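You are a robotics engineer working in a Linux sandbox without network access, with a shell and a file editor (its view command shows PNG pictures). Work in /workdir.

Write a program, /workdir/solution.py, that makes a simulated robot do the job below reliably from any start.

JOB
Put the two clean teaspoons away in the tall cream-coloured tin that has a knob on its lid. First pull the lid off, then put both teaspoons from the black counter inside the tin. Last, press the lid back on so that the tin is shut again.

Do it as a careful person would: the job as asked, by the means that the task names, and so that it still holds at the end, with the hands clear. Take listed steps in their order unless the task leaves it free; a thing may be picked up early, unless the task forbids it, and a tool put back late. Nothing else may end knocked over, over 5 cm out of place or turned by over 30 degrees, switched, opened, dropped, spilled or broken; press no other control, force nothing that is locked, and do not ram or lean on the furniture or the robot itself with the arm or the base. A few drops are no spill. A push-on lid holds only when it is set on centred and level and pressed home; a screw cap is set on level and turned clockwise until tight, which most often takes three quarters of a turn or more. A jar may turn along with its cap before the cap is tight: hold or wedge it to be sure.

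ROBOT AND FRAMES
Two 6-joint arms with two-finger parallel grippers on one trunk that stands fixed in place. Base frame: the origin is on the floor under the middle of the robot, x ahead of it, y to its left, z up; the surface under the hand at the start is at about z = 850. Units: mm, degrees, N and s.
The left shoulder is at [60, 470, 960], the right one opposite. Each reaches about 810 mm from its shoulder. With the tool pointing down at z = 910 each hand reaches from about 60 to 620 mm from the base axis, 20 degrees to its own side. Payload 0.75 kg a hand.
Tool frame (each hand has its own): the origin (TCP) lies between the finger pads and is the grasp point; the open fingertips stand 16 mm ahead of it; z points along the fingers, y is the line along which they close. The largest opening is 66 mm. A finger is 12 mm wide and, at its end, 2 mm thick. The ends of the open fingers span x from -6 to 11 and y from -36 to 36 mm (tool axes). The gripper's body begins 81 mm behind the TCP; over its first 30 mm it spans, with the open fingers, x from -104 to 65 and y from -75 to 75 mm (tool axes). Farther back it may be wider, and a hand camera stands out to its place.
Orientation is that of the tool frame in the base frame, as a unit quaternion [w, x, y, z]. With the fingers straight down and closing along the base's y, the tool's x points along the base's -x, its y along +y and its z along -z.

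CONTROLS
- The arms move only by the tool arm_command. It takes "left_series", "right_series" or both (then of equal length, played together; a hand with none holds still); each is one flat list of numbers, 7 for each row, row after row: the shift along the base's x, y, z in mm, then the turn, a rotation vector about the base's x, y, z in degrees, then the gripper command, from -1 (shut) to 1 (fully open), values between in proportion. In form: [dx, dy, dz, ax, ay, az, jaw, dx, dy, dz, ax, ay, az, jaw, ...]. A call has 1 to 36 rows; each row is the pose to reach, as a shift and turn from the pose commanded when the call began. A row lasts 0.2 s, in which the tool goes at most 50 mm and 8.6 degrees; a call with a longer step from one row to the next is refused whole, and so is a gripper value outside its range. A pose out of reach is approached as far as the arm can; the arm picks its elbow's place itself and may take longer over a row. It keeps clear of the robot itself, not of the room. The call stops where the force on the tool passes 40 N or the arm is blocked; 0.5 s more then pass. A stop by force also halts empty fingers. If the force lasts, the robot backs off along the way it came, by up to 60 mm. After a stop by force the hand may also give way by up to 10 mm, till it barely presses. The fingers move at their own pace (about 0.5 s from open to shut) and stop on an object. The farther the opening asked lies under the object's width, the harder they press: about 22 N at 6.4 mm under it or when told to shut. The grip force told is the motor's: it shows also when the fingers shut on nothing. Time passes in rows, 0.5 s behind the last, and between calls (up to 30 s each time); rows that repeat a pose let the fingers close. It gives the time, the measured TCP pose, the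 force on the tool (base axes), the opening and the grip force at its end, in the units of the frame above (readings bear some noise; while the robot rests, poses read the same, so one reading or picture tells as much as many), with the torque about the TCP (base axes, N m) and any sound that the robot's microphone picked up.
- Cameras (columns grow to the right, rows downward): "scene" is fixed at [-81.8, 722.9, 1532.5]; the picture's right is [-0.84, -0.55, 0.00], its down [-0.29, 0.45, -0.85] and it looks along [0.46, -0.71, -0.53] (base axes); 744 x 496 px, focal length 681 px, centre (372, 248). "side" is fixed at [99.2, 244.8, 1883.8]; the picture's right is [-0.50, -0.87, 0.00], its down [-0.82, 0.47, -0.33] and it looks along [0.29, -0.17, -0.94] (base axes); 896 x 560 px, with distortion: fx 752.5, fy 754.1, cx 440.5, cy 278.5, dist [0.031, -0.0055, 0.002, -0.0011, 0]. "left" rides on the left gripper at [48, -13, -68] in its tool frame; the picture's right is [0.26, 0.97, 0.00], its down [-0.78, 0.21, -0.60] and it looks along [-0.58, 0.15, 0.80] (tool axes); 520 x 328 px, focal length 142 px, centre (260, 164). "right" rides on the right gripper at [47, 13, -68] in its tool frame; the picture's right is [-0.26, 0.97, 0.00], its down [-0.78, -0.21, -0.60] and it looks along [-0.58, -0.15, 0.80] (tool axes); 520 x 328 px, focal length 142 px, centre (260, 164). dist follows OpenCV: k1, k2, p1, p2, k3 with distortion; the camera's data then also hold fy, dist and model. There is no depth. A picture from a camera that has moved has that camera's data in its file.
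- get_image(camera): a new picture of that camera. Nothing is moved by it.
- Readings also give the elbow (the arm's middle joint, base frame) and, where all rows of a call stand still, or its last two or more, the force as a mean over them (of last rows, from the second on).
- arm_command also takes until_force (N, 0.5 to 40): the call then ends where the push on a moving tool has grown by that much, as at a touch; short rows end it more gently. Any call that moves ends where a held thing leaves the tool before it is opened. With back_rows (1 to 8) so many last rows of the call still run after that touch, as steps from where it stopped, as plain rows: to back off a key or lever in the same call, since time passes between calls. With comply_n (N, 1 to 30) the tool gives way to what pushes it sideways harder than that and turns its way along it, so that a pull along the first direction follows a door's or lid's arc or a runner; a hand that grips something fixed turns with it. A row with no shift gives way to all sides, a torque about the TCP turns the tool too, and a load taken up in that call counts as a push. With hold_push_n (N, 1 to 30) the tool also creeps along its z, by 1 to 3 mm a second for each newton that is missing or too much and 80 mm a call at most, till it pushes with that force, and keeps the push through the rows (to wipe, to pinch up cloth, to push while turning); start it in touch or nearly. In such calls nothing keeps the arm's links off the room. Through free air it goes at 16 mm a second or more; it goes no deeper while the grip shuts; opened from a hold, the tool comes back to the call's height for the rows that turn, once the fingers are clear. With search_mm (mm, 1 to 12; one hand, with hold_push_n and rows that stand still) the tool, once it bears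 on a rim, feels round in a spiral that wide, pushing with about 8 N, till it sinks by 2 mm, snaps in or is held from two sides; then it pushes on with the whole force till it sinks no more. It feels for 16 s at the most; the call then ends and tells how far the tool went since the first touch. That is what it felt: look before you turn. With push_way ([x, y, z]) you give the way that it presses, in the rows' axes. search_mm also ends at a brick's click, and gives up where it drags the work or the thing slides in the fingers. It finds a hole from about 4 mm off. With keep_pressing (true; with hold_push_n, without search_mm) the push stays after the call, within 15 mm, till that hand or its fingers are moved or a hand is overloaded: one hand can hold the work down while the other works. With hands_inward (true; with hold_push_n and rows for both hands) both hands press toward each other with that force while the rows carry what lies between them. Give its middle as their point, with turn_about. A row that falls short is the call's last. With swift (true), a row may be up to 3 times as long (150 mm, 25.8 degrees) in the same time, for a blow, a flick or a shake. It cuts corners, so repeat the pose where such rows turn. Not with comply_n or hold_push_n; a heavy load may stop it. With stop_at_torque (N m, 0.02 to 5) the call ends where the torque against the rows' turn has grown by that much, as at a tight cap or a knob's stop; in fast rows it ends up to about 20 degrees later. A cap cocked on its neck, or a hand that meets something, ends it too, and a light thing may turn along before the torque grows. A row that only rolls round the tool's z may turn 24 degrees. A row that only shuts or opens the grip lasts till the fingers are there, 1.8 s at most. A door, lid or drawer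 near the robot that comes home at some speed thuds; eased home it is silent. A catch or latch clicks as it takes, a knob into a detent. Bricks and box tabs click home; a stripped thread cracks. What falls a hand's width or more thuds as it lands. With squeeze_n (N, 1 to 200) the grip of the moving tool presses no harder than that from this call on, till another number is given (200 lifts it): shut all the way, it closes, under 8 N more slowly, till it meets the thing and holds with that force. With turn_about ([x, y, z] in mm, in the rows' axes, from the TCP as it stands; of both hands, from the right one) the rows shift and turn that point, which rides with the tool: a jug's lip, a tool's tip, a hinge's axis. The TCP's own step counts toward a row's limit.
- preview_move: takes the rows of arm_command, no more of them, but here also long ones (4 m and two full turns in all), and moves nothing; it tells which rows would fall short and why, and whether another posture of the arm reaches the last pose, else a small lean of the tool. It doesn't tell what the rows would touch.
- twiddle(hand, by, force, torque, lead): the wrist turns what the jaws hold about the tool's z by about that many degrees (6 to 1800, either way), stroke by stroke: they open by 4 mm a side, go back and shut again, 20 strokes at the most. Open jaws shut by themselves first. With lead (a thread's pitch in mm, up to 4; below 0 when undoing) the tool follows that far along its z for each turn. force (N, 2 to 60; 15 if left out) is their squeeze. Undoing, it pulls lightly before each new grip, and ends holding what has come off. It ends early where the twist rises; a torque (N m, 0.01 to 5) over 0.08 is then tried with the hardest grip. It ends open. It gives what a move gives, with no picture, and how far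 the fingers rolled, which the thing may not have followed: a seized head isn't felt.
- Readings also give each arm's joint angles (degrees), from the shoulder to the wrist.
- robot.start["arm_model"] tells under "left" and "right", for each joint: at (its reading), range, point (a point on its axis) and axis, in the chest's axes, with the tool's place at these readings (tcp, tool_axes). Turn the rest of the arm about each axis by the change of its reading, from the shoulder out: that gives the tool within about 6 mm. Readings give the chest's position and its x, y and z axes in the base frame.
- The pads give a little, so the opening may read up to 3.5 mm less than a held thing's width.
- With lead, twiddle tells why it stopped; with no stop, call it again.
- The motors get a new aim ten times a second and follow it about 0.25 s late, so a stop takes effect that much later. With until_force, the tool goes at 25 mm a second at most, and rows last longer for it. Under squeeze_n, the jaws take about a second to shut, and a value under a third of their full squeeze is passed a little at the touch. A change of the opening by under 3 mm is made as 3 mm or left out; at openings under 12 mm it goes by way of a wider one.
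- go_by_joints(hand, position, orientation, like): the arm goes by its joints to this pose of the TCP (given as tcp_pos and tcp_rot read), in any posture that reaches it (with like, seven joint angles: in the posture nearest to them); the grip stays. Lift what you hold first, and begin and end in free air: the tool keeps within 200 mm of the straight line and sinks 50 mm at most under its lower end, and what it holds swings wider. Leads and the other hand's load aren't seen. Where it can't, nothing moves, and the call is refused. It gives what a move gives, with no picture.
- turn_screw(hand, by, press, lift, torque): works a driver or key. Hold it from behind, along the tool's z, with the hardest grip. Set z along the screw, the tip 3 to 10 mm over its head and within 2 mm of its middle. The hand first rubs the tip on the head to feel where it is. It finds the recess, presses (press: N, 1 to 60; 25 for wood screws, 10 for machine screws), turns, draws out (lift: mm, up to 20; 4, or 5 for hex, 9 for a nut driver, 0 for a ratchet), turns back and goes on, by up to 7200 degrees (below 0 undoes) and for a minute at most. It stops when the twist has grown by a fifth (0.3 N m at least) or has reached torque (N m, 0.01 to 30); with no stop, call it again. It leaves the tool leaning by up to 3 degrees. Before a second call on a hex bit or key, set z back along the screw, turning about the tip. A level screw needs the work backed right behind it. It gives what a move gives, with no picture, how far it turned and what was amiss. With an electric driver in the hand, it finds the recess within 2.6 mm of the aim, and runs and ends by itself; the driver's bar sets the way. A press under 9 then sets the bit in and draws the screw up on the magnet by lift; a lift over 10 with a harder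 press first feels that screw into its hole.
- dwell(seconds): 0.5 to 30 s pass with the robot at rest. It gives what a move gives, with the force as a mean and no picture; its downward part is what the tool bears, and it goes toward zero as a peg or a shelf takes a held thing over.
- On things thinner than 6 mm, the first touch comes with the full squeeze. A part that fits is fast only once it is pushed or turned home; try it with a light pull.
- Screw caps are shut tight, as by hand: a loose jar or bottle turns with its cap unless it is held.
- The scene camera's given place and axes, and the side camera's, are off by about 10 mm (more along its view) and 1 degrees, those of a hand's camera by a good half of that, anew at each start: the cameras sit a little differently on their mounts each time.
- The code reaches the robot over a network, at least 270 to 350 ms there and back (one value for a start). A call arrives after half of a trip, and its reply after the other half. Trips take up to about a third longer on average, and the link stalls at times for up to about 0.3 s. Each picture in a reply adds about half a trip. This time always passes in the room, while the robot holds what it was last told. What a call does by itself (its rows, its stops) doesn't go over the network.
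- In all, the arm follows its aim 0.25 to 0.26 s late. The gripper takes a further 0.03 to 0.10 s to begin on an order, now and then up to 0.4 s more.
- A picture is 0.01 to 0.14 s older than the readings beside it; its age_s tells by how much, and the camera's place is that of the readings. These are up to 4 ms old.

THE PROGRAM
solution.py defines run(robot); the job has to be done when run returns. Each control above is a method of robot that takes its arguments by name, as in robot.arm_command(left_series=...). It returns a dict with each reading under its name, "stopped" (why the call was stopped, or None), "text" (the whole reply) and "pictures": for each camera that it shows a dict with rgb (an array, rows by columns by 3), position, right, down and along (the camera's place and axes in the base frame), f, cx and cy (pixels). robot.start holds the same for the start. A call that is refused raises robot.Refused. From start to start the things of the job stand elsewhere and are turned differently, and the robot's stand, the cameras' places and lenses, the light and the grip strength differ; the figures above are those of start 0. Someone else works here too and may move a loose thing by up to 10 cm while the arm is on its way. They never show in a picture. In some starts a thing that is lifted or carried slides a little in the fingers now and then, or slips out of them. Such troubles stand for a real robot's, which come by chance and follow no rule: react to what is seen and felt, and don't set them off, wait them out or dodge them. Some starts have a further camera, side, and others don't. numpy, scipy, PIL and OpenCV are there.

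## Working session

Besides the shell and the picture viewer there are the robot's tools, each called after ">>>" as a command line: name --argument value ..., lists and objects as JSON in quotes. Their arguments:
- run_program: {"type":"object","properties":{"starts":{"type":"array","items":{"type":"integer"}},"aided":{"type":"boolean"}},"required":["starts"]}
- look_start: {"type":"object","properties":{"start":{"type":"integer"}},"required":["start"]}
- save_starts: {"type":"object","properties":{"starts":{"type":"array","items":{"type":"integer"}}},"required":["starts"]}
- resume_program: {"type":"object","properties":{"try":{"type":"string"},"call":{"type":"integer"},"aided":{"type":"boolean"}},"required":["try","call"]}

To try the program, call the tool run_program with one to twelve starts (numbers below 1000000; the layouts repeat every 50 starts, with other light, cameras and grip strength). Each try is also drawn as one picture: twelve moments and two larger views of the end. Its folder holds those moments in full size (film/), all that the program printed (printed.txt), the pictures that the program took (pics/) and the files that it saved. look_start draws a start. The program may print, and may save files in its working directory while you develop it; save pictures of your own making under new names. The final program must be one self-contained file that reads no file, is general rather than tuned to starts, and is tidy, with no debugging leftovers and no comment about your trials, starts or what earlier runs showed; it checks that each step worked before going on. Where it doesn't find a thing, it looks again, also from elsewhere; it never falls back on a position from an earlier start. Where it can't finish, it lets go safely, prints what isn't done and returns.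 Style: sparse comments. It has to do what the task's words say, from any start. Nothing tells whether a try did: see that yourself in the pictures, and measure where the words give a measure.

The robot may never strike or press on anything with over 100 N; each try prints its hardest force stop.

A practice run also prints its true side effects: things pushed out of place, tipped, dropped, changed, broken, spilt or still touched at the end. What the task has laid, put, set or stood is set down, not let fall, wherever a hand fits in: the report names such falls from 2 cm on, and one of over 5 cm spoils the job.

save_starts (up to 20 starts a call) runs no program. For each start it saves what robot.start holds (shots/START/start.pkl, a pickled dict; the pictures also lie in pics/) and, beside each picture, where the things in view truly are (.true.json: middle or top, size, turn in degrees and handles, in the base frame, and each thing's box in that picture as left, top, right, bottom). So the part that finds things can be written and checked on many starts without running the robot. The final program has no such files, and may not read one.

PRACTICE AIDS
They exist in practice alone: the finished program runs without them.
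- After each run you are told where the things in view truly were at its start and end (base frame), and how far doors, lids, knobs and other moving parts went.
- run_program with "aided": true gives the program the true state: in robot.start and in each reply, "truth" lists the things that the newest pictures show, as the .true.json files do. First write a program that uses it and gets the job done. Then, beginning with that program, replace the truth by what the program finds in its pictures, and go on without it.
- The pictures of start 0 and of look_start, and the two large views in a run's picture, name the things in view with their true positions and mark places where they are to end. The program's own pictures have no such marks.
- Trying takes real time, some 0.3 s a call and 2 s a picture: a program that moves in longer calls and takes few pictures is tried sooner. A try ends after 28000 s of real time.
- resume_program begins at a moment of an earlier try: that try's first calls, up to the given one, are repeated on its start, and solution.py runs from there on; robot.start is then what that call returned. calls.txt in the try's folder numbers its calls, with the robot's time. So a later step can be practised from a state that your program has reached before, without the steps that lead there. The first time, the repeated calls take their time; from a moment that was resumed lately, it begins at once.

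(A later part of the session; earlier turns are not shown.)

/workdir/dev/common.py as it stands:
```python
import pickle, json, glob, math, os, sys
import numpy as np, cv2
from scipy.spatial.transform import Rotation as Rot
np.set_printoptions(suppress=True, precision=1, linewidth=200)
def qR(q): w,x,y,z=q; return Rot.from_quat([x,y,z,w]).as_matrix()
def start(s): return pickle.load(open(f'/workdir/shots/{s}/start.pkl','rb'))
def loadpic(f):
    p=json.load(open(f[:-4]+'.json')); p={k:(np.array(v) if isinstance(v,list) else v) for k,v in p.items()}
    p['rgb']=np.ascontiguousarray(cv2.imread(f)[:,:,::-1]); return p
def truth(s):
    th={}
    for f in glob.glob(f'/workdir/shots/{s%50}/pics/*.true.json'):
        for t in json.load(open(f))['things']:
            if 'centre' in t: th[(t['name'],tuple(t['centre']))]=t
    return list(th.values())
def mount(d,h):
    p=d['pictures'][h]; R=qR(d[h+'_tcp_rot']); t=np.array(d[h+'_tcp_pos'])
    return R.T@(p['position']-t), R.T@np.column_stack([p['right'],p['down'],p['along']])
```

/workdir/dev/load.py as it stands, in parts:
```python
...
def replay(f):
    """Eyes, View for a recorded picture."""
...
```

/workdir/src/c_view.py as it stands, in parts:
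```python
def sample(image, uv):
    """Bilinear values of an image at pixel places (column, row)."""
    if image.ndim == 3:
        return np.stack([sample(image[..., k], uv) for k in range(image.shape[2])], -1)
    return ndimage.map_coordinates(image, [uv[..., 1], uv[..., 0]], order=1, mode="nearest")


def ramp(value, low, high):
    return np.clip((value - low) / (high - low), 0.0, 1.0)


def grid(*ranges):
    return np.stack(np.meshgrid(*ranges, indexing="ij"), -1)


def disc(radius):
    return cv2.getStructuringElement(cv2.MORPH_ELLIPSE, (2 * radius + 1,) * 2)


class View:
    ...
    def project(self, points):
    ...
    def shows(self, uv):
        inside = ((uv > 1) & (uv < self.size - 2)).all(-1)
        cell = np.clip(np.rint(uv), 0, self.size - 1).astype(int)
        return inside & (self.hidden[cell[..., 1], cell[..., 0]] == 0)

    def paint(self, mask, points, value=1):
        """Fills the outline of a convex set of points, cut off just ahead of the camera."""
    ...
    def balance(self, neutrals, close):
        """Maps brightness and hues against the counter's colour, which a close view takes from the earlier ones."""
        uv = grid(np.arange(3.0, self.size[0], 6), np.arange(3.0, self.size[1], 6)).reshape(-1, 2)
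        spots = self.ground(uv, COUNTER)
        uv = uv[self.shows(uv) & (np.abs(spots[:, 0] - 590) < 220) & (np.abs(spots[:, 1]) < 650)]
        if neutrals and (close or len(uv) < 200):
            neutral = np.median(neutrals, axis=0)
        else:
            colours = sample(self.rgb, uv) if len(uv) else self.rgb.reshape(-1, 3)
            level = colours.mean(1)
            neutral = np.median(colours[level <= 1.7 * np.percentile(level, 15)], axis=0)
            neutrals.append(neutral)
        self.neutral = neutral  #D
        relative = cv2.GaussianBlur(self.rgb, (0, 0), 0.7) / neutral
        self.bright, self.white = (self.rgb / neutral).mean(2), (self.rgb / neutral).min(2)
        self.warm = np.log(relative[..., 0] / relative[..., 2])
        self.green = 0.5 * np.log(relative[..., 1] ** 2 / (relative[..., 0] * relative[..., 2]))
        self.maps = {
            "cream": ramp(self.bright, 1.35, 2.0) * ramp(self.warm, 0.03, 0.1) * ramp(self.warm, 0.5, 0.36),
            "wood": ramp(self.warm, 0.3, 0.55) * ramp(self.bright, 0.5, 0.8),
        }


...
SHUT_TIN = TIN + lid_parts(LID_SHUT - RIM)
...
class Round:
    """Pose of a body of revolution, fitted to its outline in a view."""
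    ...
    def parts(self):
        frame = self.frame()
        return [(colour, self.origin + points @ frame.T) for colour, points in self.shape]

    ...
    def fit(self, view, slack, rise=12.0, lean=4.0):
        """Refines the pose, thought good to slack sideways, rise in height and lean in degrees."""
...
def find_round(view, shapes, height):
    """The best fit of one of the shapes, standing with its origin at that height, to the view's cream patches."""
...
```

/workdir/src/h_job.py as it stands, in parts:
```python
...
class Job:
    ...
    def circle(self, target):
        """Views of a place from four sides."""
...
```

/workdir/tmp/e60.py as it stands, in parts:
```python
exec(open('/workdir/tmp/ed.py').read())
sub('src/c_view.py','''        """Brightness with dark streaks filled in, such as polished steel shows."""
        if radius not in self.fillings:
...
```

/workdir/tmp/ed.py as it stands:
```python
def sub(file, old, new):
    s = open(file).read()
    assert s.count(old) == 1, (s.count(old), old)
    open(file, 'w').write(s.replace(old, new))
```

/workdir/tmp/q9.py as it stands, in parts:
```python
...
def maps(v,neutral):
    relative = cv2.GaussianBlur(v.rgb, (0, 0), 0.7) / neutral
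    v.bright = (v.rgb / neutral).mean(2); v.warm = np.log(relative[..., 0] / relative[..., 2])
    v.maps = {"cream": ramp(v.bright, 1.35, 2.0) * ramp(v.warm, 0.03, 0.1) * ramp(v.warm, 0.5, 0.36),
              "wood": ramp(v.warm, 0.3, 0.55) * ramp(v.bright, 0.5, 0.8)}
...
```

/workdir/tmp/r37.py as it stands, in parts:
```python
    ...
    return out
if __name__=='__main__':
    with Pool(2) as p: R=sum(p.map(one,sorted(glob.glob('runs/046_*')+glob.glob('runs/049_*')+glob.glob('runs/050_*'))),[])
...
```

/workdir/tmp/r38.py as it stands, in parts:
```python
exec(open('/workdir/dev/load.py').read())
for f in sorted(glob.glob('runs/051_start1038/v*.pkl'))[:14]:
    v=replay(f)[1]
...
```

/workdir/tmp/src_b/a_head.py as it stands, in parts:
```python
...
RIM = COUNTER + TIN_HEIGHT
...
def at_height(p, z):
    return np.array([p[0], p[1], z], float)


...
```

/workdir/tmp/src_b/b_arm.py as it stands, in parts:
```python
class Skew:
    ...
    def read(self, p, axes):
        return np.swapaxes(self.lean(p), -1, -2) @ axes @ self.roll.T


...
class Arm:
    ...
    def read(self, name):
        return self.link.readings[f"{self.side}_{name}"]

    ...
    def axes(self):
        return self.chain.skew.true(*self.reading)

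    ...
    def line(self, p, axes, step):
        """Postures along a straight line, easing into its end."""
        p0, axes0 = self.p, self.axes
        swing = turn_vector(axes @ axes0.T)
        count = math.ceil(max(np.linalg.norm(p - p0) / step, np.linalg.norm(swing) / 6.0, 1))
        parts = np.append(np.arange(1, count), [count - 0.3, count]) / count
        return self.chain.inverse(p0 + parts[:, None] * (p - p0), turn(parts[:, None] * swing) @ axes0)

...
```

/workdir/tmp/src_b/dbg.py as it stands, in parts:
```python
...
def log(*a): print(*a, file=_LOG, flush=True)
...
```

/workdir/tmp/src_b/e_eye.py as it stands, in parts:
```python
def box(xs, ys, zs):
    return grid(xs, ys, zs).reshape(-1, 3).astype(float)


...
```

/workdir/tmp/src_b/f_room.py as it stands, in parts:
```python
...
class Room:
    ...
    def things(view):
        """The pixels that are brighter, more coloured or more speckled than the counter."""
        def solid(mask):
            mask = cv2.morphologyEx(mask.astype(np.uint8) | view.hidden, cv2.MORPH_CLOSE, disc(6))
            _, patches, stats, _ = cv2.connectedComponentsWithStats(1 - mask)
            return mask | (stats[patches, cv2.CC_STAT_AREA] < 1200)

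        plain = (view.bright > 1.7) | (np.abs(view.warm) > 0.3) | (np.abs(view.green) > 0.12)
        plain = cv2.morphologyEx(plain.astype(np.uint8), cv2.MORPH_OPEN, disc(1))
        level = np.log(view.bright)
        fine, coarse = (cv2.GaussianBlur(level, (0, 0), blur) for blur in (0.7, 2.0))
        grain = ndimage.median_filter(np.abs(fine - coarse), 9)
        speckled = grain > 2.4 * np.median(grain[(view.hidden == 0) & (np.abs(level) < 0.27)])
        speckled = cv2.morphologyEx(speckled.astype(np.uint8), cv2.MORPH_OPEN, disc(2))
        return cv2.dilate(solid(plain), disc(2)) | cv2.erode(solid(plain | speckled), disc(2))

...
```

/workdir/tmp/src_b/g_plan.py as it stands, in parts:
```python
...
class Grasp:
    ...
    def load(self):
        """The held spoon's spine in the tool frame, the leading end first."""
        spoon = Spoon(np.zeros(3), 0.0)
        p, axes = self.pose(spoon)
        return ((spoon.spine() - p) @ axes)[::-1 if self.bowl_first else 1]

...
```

View /workdir/tmp/s.png

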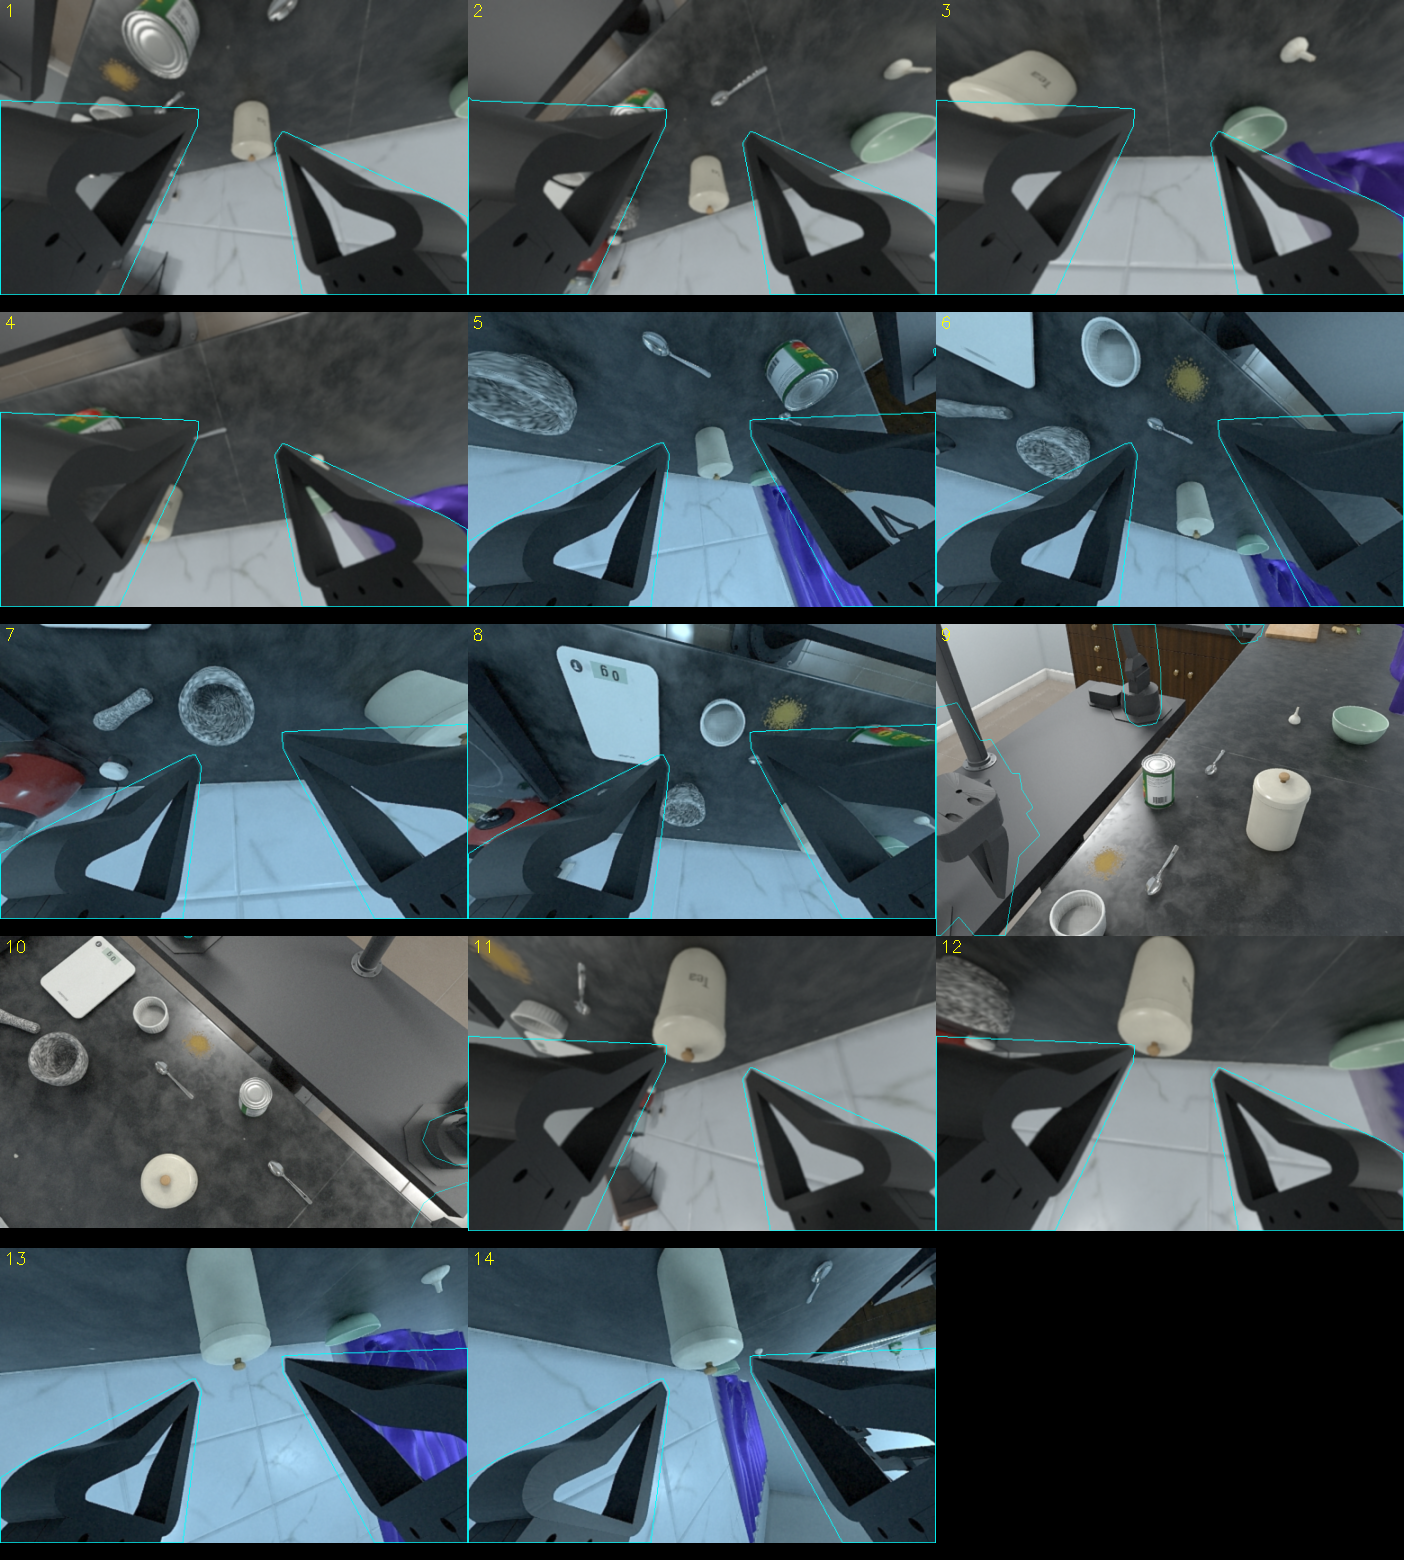

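```bash
cd /workdir && cat > tmp/r39.py <<'EOF'
exec(open('/workdir/dev/load.py').read())
np.set_printoptions(precision=2)
for f in sorted(glob.glob('runs/051_start1038/v*.pkl'))[:14]+sorted(glob.glob('runs/050_start1038/v*right.pkl'))[:5]:
    v=replay(f)[1]
    t=Round(SHUT_TIN,[603,49,985.]).fit(v,25.).fit(v,10.)
    mask=np.zeros_like(v.hidden)
    for c,p in t.parts(): v.paint(mask,p,int(c=='cream'))
    s=(cv2.erode(mask,disc(2))>0)&(v.hidden==0)
    if not s.any(): continue
    uv=v.project(t.parts()[-1][1].mean(0,keepdims=True))
    grain = np.abs(np.log(v.bright) - cv2.GaussianBlur(np.log(v.bright), (0, 0), 2.0))
    print(f[5:8],f[-14:],v.neutral.round(),round(t.match,2),t.support,'warm',np.percentile(v.warm[s],[5,50,95]),'bright',np.percentile(v.bright[s],[5,50]),'cream',v.maps['cream'][s].mean().round(2),'knob',sample(v.warm,uv),sample(v.maps['wood'],uv),'grain',np.median(grain[s]).round(3))
EOF
python3 tmp/r39.py
```

```text
051 /v001_left.pkl [34. 37. 38.] 0.97 105 warm [0.21 0.24 0.25] bright [3.03 3.4 ] cream 1.0 knob [0.63] [1.] grain 0.011
051 /v002_left.pkl [36. 39. 39.] 0.94 105 warm [0.19 0.22 0.23] bright [3.06 3.4 ] cream 1.0 knob [0.67] [1.] grain 0.012
051 /v003_left.pkl [33. 35. 35.] 1.0 97 warm [0.18 0.2  0.21] bright [2.81 3.61] cream 1.0 knob [0.03] [0.] grain 0.006
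051 /v004_left.pkl [37. 40. 41.] 1.0 43 warm [0.17 0.2  0.22] bright [2.16 2.52] cream 1.0 knob [0.64] [1.] grain 0.017
051 v005_right.pkl [24. 37. 46.] 0.89 96 warm [0.29 0.31 0.34] bright [2.32 3.11] cream 1.0 knob [0.73] [1.] grain 0.016
051 v006_right.pkl [23. 35. 43.] 0.99 96 warm [0.28 0.3  0.32] bright [2.54 3.3 ] cream 1.0 knob [0.79] [1.] grain 0.017
051 v007_right.pkl [23. 35. 43.] 1.0 64 warm [0.25 0.29 0.3 ] bright [2.87 3.59] cream 1.0 knob [0.86] [1.] grain 0.008
051 v008_right.pkl [25. 39. 48.] 0.93 29 warm [0.27 0.3  0.31] bright [2.64 2.87] cream 1.0 knob [-0.04] [0.] grain 0.066
051 v009_scene.pkl [41. 44. 45.] 0.97 202 warm [0.13 0.19 0.21] bright [2.46 3.27] cream 1.0 knob [0.66] [1.] grain 0.006
051 /v010_side.pkl [40. 42. 42.] 0.95 198 warm [0.15 0.18 0.2 ] bright [3.64 4.43] cream 1.0 knob [0.68] [1.] grain 0.008
051 /v011_left.pkl [32. 35. 35.] 0.95 180 warm [0.19 0.23 0.24] bright [2.63 3.23] cream 1.0 knob [0.73] [1.] grain 0.006
051 /v012_left.pkl [32. 35. 36.] 0.95 175 warm [0.23 0.25 0.26] bright [3.23 3.71] cream 1.0 knob [0.75] [1.] grain 0.005
051 v013_right.pkl [29. 44. 54.] 0.9 161 warm [0.29 0.31 0.33] bright [2.48 2.84] cream 1.0 knob [0.81] [1.] grain 0.008
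051 v014_right.pkl [24. 37. 46.] 0.88 166 warm [0.28 0.33 0.36] bright [2.17 2.84] cream 1.0 knob [0.83] [1.] grain 0.01
050 v004_right.pkl [23. 37. 45.] 0.9 94 warm [0.3  0.32 0.34] bright [2.38 3.12] cream 1.0 knob [0.74] [1.] grain 0.017
050 v005_right.pkl [23. 36. 43.] 0.99 97 warm [0.28 0.3  0.32] bright [2.53 3.29] cream 1.0 knob [0.79] [1.] grain 0.017
050 v006_right.pkl [22. 33. 40.] 1.0 62 warm [0.27 0.3  0.32] bright [2.93 3.63] cream 1.0 knob [0.71] [1.] grain 0.008
050 v011_right.pkl [30. 46. 57.] 0.93 164 warm [0.29 0.31 0.32] bright [2.46 2.81] cream 1.0 knob [0.81] [1.] grain 0.008
050 v012_right.pkl [25. 39. 48.] 0.91 166 warm [0.28 0.32 0.35] bright [2.16 2.85] cream 1.0 knob [0.81] [1.] grain 0.01
```

```bash
cd /workdir && cat > tmp/r40.py <<'EOF'
exec(open('/workdir/dev/load.py').read())
np.set_printoptions(precision=2)
ims=[]
for f in [f'runs/051_start1038/v{n:03d}_right.pkl' for n in (5,6,13,14)]+[f'runs/050_start1038/v{n:03d}_right.pkl' for n in (4,5,11,12)]:
    v=replay(f)[1]
    t=find_round(v,(SHUT_TIN,),RIM); print(f,t and t.origin, 'wall',np.percentile(v.warm[220:320,200:330],[5,50,95]))
    ims.append(np.hstack([(255*v.maps['cream']).astype(np.uint8),np.clip(v.warm*500+60,0,255).astype(np.uint8)]))
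cv2.imwrite('tmp/s.png',cv2.resize(np.hstack([np.vstack(ims[:4]),np.vstack(ims[4:])]),None,fx=.7,fy=.7,interpolation=cv2.INTER_AREA))
EOF
python3 tmp/r40.py
```

```text
runs/051_start1038/v005_right.pkl None wall [0.07 0.09 0.11]
runs/051_start1038/v006_right.pkl None wall [-0.02  0.08  0.3 ]
runs/051_start1038/v013_right.pkl None wall [0.06 0.08 0.11]
runs/051_start1038/v014_right.pkl None wall [-0.7   0.11  0.16]
runs/050_start1038/v004_right.pkl None wall [0.08 0.1  0.11]
runs/050_start1038/v005_right.pkl [601.34  49.3  991.1 ] wall [-0.03  0.07  0.29]
runs/050_start1038/v011_right.pkl None wall [0.06 0.08 0.11]
runs/050_start1038/v012_right.pkl None wall [-0.71  0.1   0.14]
```

View /workdir/tmp/s.png

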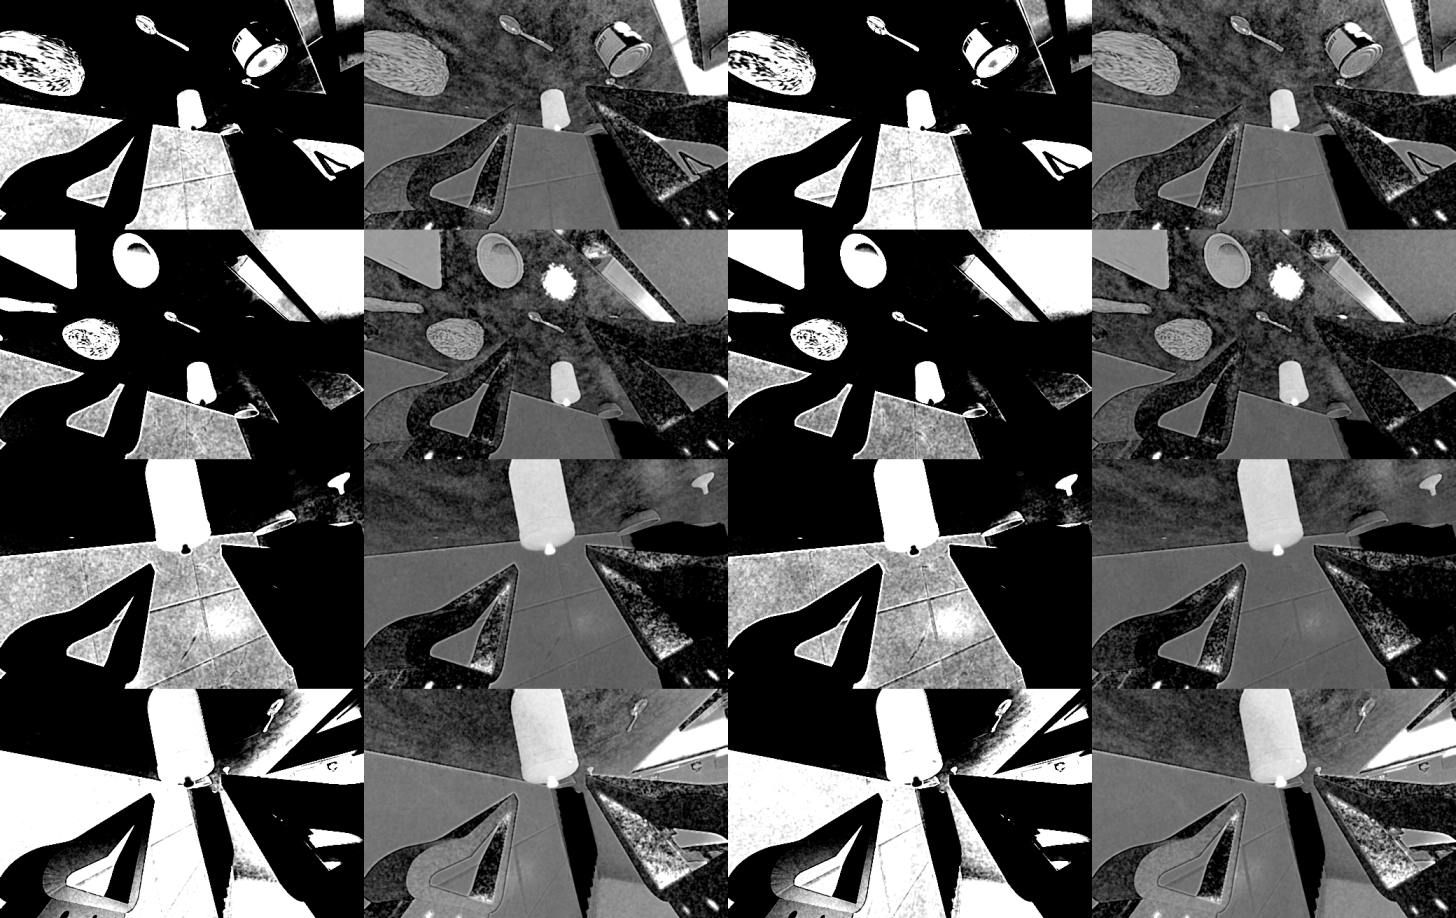

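```bash
cd /workdir && ls runs | sed 's/_start.*//' | sort | uniq -c | tail -25 | tr '\n' ' '; ls runs/*/v001*.pkl | wc -l; ls shots | wc -l; cat > tmp/r41.py <<'EOF'
exec(open('/workdir/dev/load.py').read())
from multiprocessing import Pool
def one(d):
    out=[]
    try:
        V=[replay(f)[1] for f in sorted(glob.glob(d+'/v*.pkl'))[:14]]
    except Exception as e: return out
    T=[t.origin for v in V[:8] if (t:=find_round(v,(SHUT_TIN,),RIM))]
    if not T: return out
    T=at_height(np.median(T,0),RIM)
    for v in V:
        t=Round(SHUT_TIN,T).fit(v,25.).fit(v,10.)
        if t.match<0.75 or t.support<80: continue
        mask=np.zeros_like(v.hidden)
        for c,p in t.parts(): v.paint(mask,p,int(c=='cream'))
        s=(cv2.erode(mask,disc(2))>0)&(v.hidden==0)
        if s.sum()<100: continue
        uv=v.project(t.parts()[-1][1].mean(0,keepdims=True)); knob=sample(v.rgb,uv)[0]-4 if v.shows(uv)[0] else np.full(3,np.nan)
        w=box([930],np.arange(-400,400,20.),np.arange(900,1100,20.)); uv=v.project(w); uv=uv[v.shows(uv)&((w-v.position)@v.axes[:,2]>50)]
        wall=np.median(sample(v.rgb,uv),0)-4 if len(uv)>30 and v.tool else np.full(3,np.nan)
        out.append((d[5:],v.name,v.neutral-4,np.median(v.rgb[s],0)-4,knob,wall,bool(find_round(v,(SHUT_TIN,),RIM))))
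    return out
if __name__=='__main__':
    D={}
    for d in sorted(glob.glob('runs/0[2-5]*')):
        if glob.glob(d+'/v012*'): D[d.split('start')[1]]=d
    print(len(D))
    with Pool(2) as p: R=sum(p.map(one,list(D.values())),[])
    pickle.dump(R,open('tmp/r41.pkl','wb')); print(len(R))
EOF
time OMP_NUM_THREADS=1 python3 tmp/r41.py
```

```text
      1 026       2 027       4 028       6 029       6 030      10 031       6 032       8 033       1 034       1 035      10 036      11 037       6 038      12 039       1 040       4 041       3 042       2 043      12 044      12 045      12 046       4 048      12 049      12 050       6 051 137
50
118
1468
real	3m2.249s
user	5m49.443s
sys	0m1.474s
```

```bash
cd /workdir && cat > tmp/r42.py <<'EOF'
import pickle,numpy as np,matplotlib
matplotlib.use('Agg'); import matplotlib.pyplot as plt
R=pickle.load(open('tmp/r41.pkl','rb'))
N,T,K,W=(np.array([r[k] for r in R]) for k in (2,3,4,5)); ok=np.array([r[6] for r in R])
fig,ax=plt.subplots(2,3,figsize=(16,9))
h=lambda c,o:np.log((c[:,0]+o)/(c[:,2]+o))
for a,o in zip(ax.ravel(),(0,4,9,14,20,30)):
    c=h(N,4)
    a.scatter(c,h(T,o)-h(N,o),s=5,c=np.where(ok,'g','r')); a.scatter(c,h(W,o)-h(N,o),s=4,c='b'); a.scatter(c,h(K,o)-h(N,o),s=3,c='orange'); a.set_title(str(o)); a.grid(); a.set_ylim(-.3,1)
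    print(o,np.percentile(h(T,o)-h(N,o),[0,1,10,50,90,99,100]).round(3),np.nanpercentile(h(W,o)-h(N,o),[1,10,50,90,99,100]).round(3))
plt.tight_layout(); plt.savefig('tmp/s.png',dpi=85); print(ok.mean(),np.percentile(N.mean(1),[0,5,50,95,100]))
EOF
python3 tmp/r42.py
```

```text
Traceback (most recent call last):
  File "/workdir/tmp/r42.py", line 1, in <module>
    import pickle,numpy as np,matplotlib
ModuleNotFoundError: No module named 'matplotlib'
```

View /workdir/tmp/s.png

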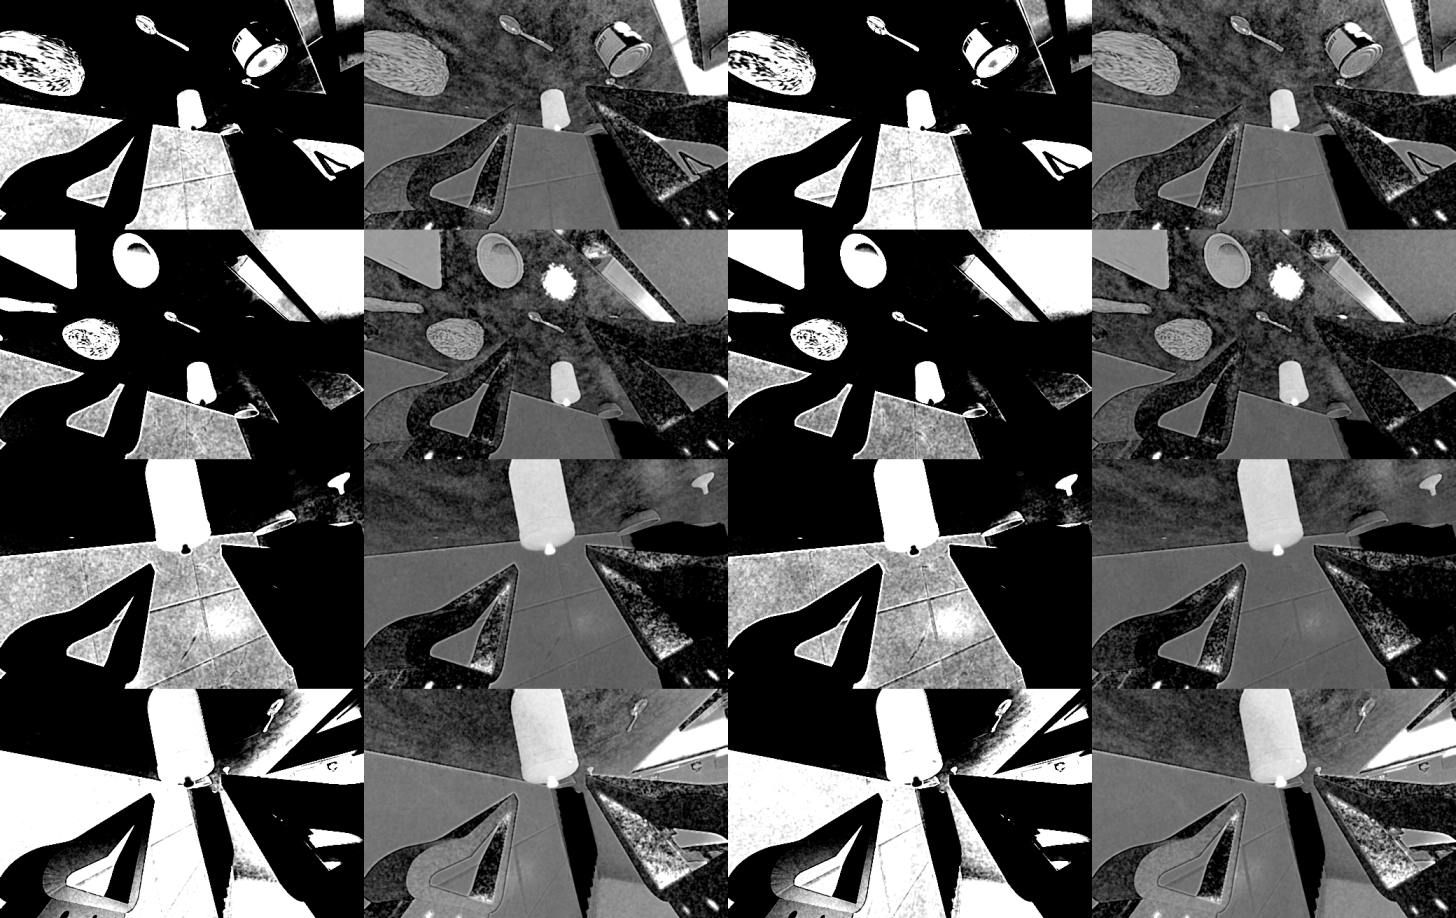

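```bash
cd /workdir && cat > tmp/r42.py <<'EOF'
import pickle,numpy as np,cv2
R=pickle.load(open('tmp/r41.pkl','rb'))
N,T,K,W=(np.array([r[k] for r in R]) for k in (2,3,4,5)); ok=np.array([r[6] for r in R])
h=lambda c,o:np.log((c[:,0]+o)/(c[:,2]+o))
ims=[]
for o in (4,14,20,30):
    im=np.full((420,560,3),255,np.uint8); c=h(N,4)
    P=lambda x,y:(int(280+x*330),int(330-y*330))
    for y in np.arange(-.2,1,.1): cv2.line(im,P(-1,y),P(1,y),(220,220,220)); cv2.putText(im,f'{y:.1f}',P(-.84,y),0,.35,(0,0,0))
    for x in (-.5,0,.5): cv2.line(im,P(x,-1),P(x,1),(220,220,220))
    for C,col in ((K,(0,160,255)),(W,(255,0,0)),(T,None)):
        for x,y,g in zip(c,h(C,o)-h(N,o),ok):
            if np.isfinite(y): cv2.circle(im,P(x,y),1,col or ((0,150,0) if g else (0,0,255)),-1)
    cv2.putText(im,str(o),(500,20),0,.6,(0,0,0)); ims.append(im)
    print(o,np.percentile(h(T,o)-h(N,o),[0,1,10,50,90,99,100]).round(3),np.nanpercentile(h(W,o)-h(N,o),[1,10,50,90,99,100]).round(3))
cv2.imwrite('tmp/s.png',np.vstack([np.hstack(ims[:2]),np.hstack(ims[2:])])); print(ok.mean(),np.percentile(N.mean(1),[0,5,50,95,100]))
EOF
python3 tmp/r42.py
```

```text
4 [0.112 0.14  0.182 0.222 0.249 0.271 0.333] [-0.065 -0.04  -0.009  0.018  0.042  0.117]
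14 [0.106 0.136 0.163 0.195 0.209 0.218 0.225] [-0.058 -0.047 -0.02  -0.008  0.001  0.015]
20 [0.097 0.127 0.152 0.181 0.195 0.203 0.21 ] [-0.062 -0.049 -0.025 -0.015 -0.005  0.012]
30 [0.081 0.11  0.137 0.162 0.178 0.19  0.201] [-0.072 -0.052 -0.031 -0.019 -0.005  0.007]
0.9536784741144414 [16.88185883 25.51257782 33.58840561 42.73852539 58.77500916]
```

View /workdir/tmp/s.png

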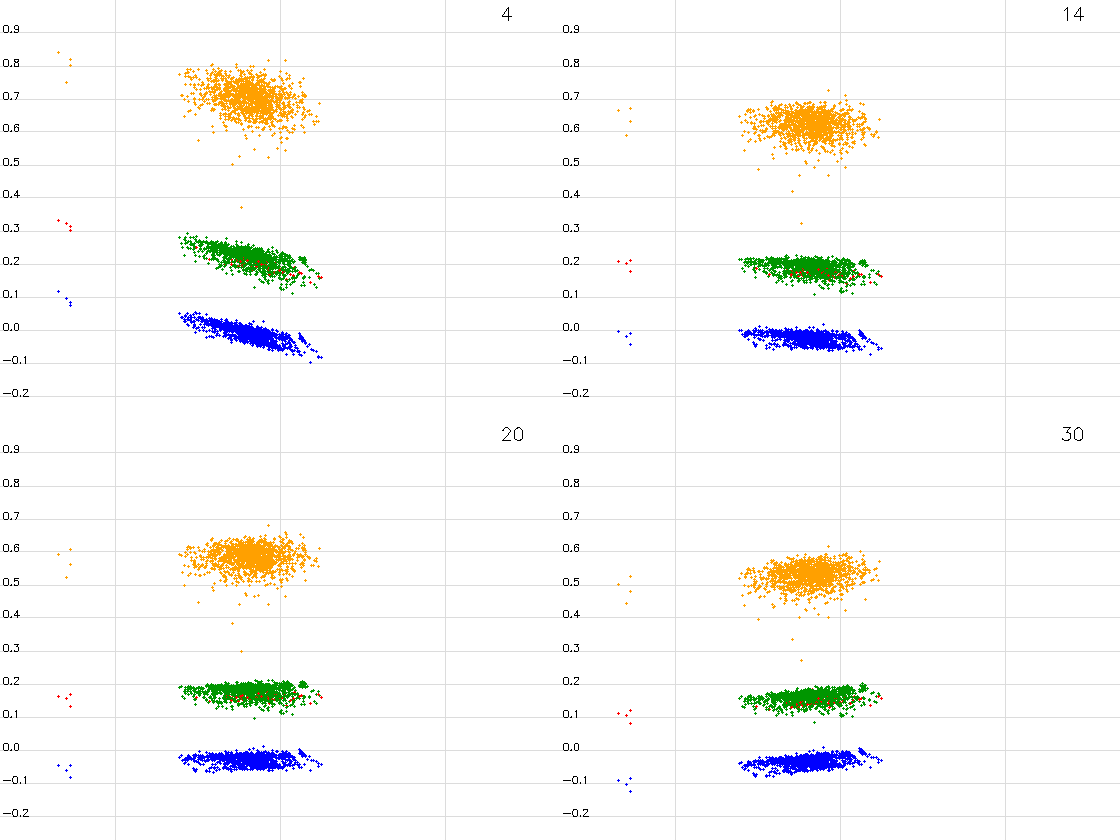

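```bash
cd /workdir && cat > tmp/e61.py <<'EOF'
exec(open('/workdir/tmp/ed.py').read())
sub('src/c_view.py','''        relative = cv2.GaussianBlur(self.rgb, (0, 0), 0.7) / neutral
''','''        # With the foot of the sRGB curve added, a colour cast scales dark and bright things alike.
        relative = (cv2.GaussianBlur(self.rgb, (0, 0), 0.7) + 10.0) / (neutral + 10.0)
''')
sub('src/c_view.py','''ramp(self.warm, 0.03, 0.1) * ramp(self.warm, 0.5, 0.36),
            "wood": ramp(self.warm, 0.3, 0.55)''','''ramp(self.warm, 0.02, 0.085) * ramp(self.warm, 0.44, 0.32),
            "wood": ramp(self.warm, 0.26, 0.48)''')
sub('src/f_room.py','''(np.abs(view.warm) > 0.3) | (np.abs(view.green) > 0.12)''','''(np.abs(view.warm) > 0.24) | (np.abs(view.green) > 0.095)''')
EOF
python3 tmp/e61.py; grep -n "warm\|green" src/*.py | grep -v "^src/c_view.py.*self\.\(warm\|green\) =" | cut -c1-170; python3 tmp/r40.py; grep -v "travel\|grip\|sync\|move\|view" runs/051_start1021/dbg.txt | cut -c1-200 | sed -n 1,60p
```

```text
src/c_view.py:107:            "cream": ramp(self.bright, 1.35, 2.0) * ramp(self.warm, 0.02, 0.085) * ramp(self.warm, 0.44, 0.32),
src/c_view.py:108:            "wood": ramp(self.warm, 0.26, 0.48) * ramp(self.bright, 0.5, 0.8),
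src/f_room.py:56:        plain = (view.bright > 1.7) | (np.abs(view.warm) > 0.24) | (np.abs(view.green) > 0.095)
runs/051_start1038/v005_right.pkl [601.74  48.54 990.9 ] wall [-0.04 -0.03 -0.  ]
runs/051_start1038/v006_right.pkl [601.89  49.39 991.5 ] wall [-0.06 -0.04  0.17]
runs/051_start1038/v013_right.pkl [601.58  47.97 984.  ] wall [-0.03 -0.02  0.02]
runs/051_start1038/v014_right.pkl [605.84  46.73 991.51] wall [-0.68 -0.01  0.03]
runs/050_start1038/v004_right.pkl [603.21  49.27 990.45] wall [-0.04 -0.02 -0.  ]
runs/050_start1038/v005_right.pkl [601.32  49.22 991.  ] wall [-0.06 -0.04  0.17]
runs/050_start1038/v011_right.pkl [601.51  47.46 984.53] wall [-0.03 -0.02  0.02]
runs/050_start1038/v012_right.pkl [605.56  47.14 991.62] wall [-0.69 -0.01  0.03]
calibrate left [ 0.2 -2.  -7.2  0.1 -0.1  0.3] 0.99
calibrate right [ 0.6  0.  -6.2  0.   0.2  0.2] 1.0
skew left [-0.1 -0.9  3.6]
skew right [-0.9 -0.2  0.3]
spoons [(array([410.8, 252. , 850. ]), 270, 1.0), (array([ 428.3, -144. ,  850. ]), 270, 1.0)]
    = tea [571.5 -16.3 986.3] [0.9 0.6] 0.96 186 ('err', array([ 0.5, -4.3,  1.8]), 0)
carry right [ 608. -176.  850.] 57 -15 48.63613946476811
    = tea [571.1  -8.  985.3] [ 0.5 -0.2] 0.99 157 ('err', array([0.1, 4. , 0.8]), 0)
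    = tea [571.7 -15.  986. ] [0.8 0.6] 0.96 185 ('err', array([ 0.7, -3. ,  1.5]), 0)
    = lid [574.4 -15.3 969.9] [1.3 0.7] 0.63 186 ('err', array([ 3.4, -3.3, -1.1]), 0)
    = lid [573.5 -14.2 969.3] [3.3 1.1] 0.66 197 ('err', array([ 2.5, -2.2, -1.7]), 0)
  !! pop None
    = lid [574.5 -14.1 971.1] [3.5 1.6] 0.56 138 ('err', array([ 2.5, -2.1, -1.9]), 0)
    drift [ 0.6 -0.7 -0. ] 1.0 1.0 57
    = lid [ 575.7  -13.6 1006.2] [ 0.6 -0.1] 0.56 131 ('err', array([ 3.7, -2.6, -1.8]), 0)
  tight route -2.561493904207218 [75.0, 36.0, 60.0, 90.0, 19.0, 59.0, 31.0, 56.0, 42.0]
    = lid [ 608.9 -176.2  909.9] [3.7 0.1] 0.65 129 ('err', array([ 2.9, -4.2, -0.1]), 4)
[75] r relax t=149.6 p=[ 613.  -174.8  893.3] err=None tilt=54.2 F=[-5.1, -5.1, -1.7] w=17.4 e=[-0.11, 1.44, 0.31, 1.54, 0.02, -1.47]
    = tea [572.8 -17.6 983.5] [0.8 0.7] 1.0 147 ('err', array([ 0.8, -4.6, -1. ]), 0)
    = lid [ 606.  -172.3  850.8] [-0.2 -0.5] 0.95 154 ('err', array([ 0. , -1.3,  0.8]), 0)
    = tea [573.2  -9.6 982.7] [ 0.8 -0.5] 0.94 145 ('err', array([ 1.2,  3.4, -1.8]), 0)
stow left Grasp(station=45, bowl_first=True, lean=0) 45.12216564886814
    = tea [571.  -18.3 986.6] [0.9 0.7] 1.0 114 ('err', array([-1. , -5.3,  2.1]), 0)
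    = spoon [410.4 252.  848.5] 271 1.0 ('err', array([0.4, 2. ]), 1)
    = spoon [410.1 249.9 852.2] 271 1.0 ('err', array([ 0.1, -0.1]), 1)
[98] l relax t=205.5 p=[409.2 278.9 866.3] err=None tilt=0.0 F=[4.1, -2.8, -2.9] w=32.1 e=[-0.08, 1.42, 0.45, 0.07, 0.24, -0.07]
    drift [-0.1  1.9 -0. ] 1.0 1.0 57
    = held spoon [ 585.6  -23.8 1069.9] tilt 72 tip [-1.6  2.5 18.3] ('relerr', array([ 2.3, -5.3, -6.6]), 74)
    = held spoon [570.   -2.  983.5] tilt 72 tip [-17.   24.2 -68.1] ('relerr', array([ 2.8, -8.5, -2. ]), 73)
  tight route -3.4685599123867163 [99.0, 99.0, 73.0, 99.0, 29.0, 99.0, 69.0, 99.0, 15.0]
    = tea [573.8 -11.2 980.9] [ 0.8 -0.3] 0.94 145 ('err', array([ 1.8,  1.8, -3.6]), 0)
spoons []
    = tea [571.7 -16.7 985.2] [0.9 0.5] 1.0 146 ('err', array([-0.3, -3.7,  0.7]), 0)
stow right Grasp(station=45, bowl_first=True, lean=12) 38.17104139612883
    = tea [572.5  -9.  982.9] [ 1.  -0.7] 0.94 112 ('err', array([ 0.5,  4. , -1.6]), 0)
    = spoon [ 430.3 -141.9  852.9] 270 1.0 ('err', array([ 0.3, -1.9]), 0)
    = spoon [ 429.3 -142.9  852.2] 270 1.0 ('err', array([-0.7, -2.9]), 0)
[133] r relax t=281.6 p=[ 432.3 -109.4  871.9] err=None tilt=11.3 F=[-8.7, -8.2, -4.7] w=31.5 e=[0.04, 2.0, -0.22, -0.02, 0.29, 0.03]
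TROUBLE stow_spoon the fingers missed a teaspoon
spoons [(array([ 432.8, -144. ,  850. ]), 270, 1.0)]
spoons [(array([ 432.8, -144. ,  850. ]), 270, 1.0)]
    = tea [571.5 -16.7 984.7] [0.9 0.6] 1.0 146 ('err', array([-0.5, -3.7,  0.2]), 0)
stow right Grasp(station=45, bowl_first=True, lean=0) 45.03526754283621
    = tea [572.   -8.6 982.2] [ 1.  -0.7] 0.94 111 ('err', array([-0. ,  4.4, -2.3]), 0)
    = spoon [ 431.8 -140.7  852.9] 270 1.0 ('err', array([-0.2, -0.7]), 0)
    = spoon [ 430.4 -145.4  856.5] 270 1.0 ('err', array([-1.6, -5.4]), 0)
[195] r relax t=439.4 p=[ 432.1 -115.3  867.6] err=None tilt=0.9 F=[-5.4, -4.5, -5.1] w=32.1 e=[0.02, 1.98, 0.47, -0.04, 0.05, -0.06]
  make way
    drift [ 1.5 -1.2  0. ] 1.0 1.0 55
    = held spoon [ 596.3   -2.8 1063.6] tilt 65 tip [-0.1 -3.1 15.3] ('relerr', array([ 4.7,  0.9, -4.9]), 66)
    = held spoon [573.5 -15.2 978.6] tilt 65 tip [-23.2 -14.7 -69.7] ('relerr', array([ 6. ,  0.5, -4.9]), 66)
  make way
    = tea [573.7 -15.  986.4] [0.4 0.3] 0.98 145 ('err', array([ 1.7, -2. ,  1.9]), 0)
spoons []
    = tea [572.2 -15.8 985. ] [0.7 0.7] 0.99 146 ('err', array([ 0.2, -2.8,  0.5]), 0)
    = lid [ 605.4 -172.6  850.7] [ 0.1 -0.4] 0.94 154 ('err', array([-0.6, -1.6,  0.7]), 0)
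carry right [ 605.4 -172.6  850. ] 57 -15 26.957843891257724
    = tea [572.2  -8.6 982.5] [ 1.1 -0.7] 0.94 113 ('err', array([ 0.2,  4.4, -2. ]), 0)
    = tea [572.5 -16.1 984.6] [0.9 0.6] 0.99 146 ('err', array([ 0.5, -3.1,  0.1]), 0)
    = tea [573.4 -16.3 984.7] [0.2 0.1] 0.97 99 ('err', array([ 1.4, -3.3,  0.2]), 0)
```

>>> save_starts --starts '[5000,5001,5002,5003,5004,5005,5006,5007,5008,5009,5010,5011,5012,5013,5014,5015,5016,5017,5018,5019]'

```text
shots/5000: start.pkl, pics/000_scene.true.json, pics/000_right.true.json, pics/000_left.true.json, pics/000_side.true.json
shots/5001: start.pkl, pics/000_scene.true.json, pics/000_right.true.json, pics/000_left.true.json, pics/000_side.true.json
shots/5002: start.pkl, pics/000_scene.true.json, pics/000_right.true.json, pics/000_left.true.json, pics/000_side.true.json
shots/5003: start.pkl, pics/000_scene.true.json, pics/000_right.true.json, pics/000_left.true.json, pics/000_side.true.json
shots/5004: start.pkl, pics/000_scene.true.json, pics/000_right.true.json, pics/000_left.true.json, pics/000_side.true.json
shots/5005: start.pkl, pics/000_scene.true.json, pics/000_right.true.json, pics/000_left.true.json, pics/000_side.true.json
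shots/5006: start.pkl, pics/000_scene.true.json, pics/000_right.true.json, pics/000_left.true.json, pics/000_side.true.json
shots/5007: start.pkl, pics/000_scene.true.json, pics/000_right.true.json, pics/000_left.true.json, pics/000_side.true.json
shots/5008: start.pkl, pics/000_scene.true.json, pics/000_right.true.json, pics/000_left.true.json, pics/000_side.true.json
shots/5009: start.pkl, pics/000_scene.true.json, pics/000_right.true.json, pics/000_left.true.json, pics/000_side.true.json
shots/5010: start.pkl, pics/000_scene.true.json, pics/000_right.true.json, pics/000_left.true.json, pics/000_side.true.json
shots/5011: start.pkl, pics/000_scene.true.json, pics/000_right.true.json, pics/000_left.true.json, pics/000_side.true.json
shots/5012: start.pkl, pics/000_scene.true.json, pics/000_right.true.json, pics/000_left.true.json, pics/000_side.true.json
shots/5013: start.pkl, pics/000_scene.true.json, pics/000_right.true.json, pics/000_left.true.json, pics/000_side.true.json
shots/5014: start.pkl, pics/000_scene.true.json, pics/000_right.true.json, pics/000_left.true.json, pics/000_side.true.json
shots/5015: start.pkl, pics/000_scene.true.json, pics/000_right.true.json, pics/000_left.true.json, pics/000_side.true.json
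shots/5016: start.pkl, pics/000_scene.true.json, pics/000_right.true.json, pics/000_left.true.json, pics/000_side.true.json
shots/5017: start.pkl, pics/000_scene.true.json, pics/000_right.true.json, pics/000_left.true.json, pics/000_side.true.json
shots/5018: start.pkl, pics/000_scene.true.json, pics/000_right.true.json, pics/000_left.true.json, pics/000_side.true.json
shots/5019: start.pkl, pics/000_scene.true.json, pics/000_right.true.json, pics/000_left.true.json, pics/000_side.true.json
```

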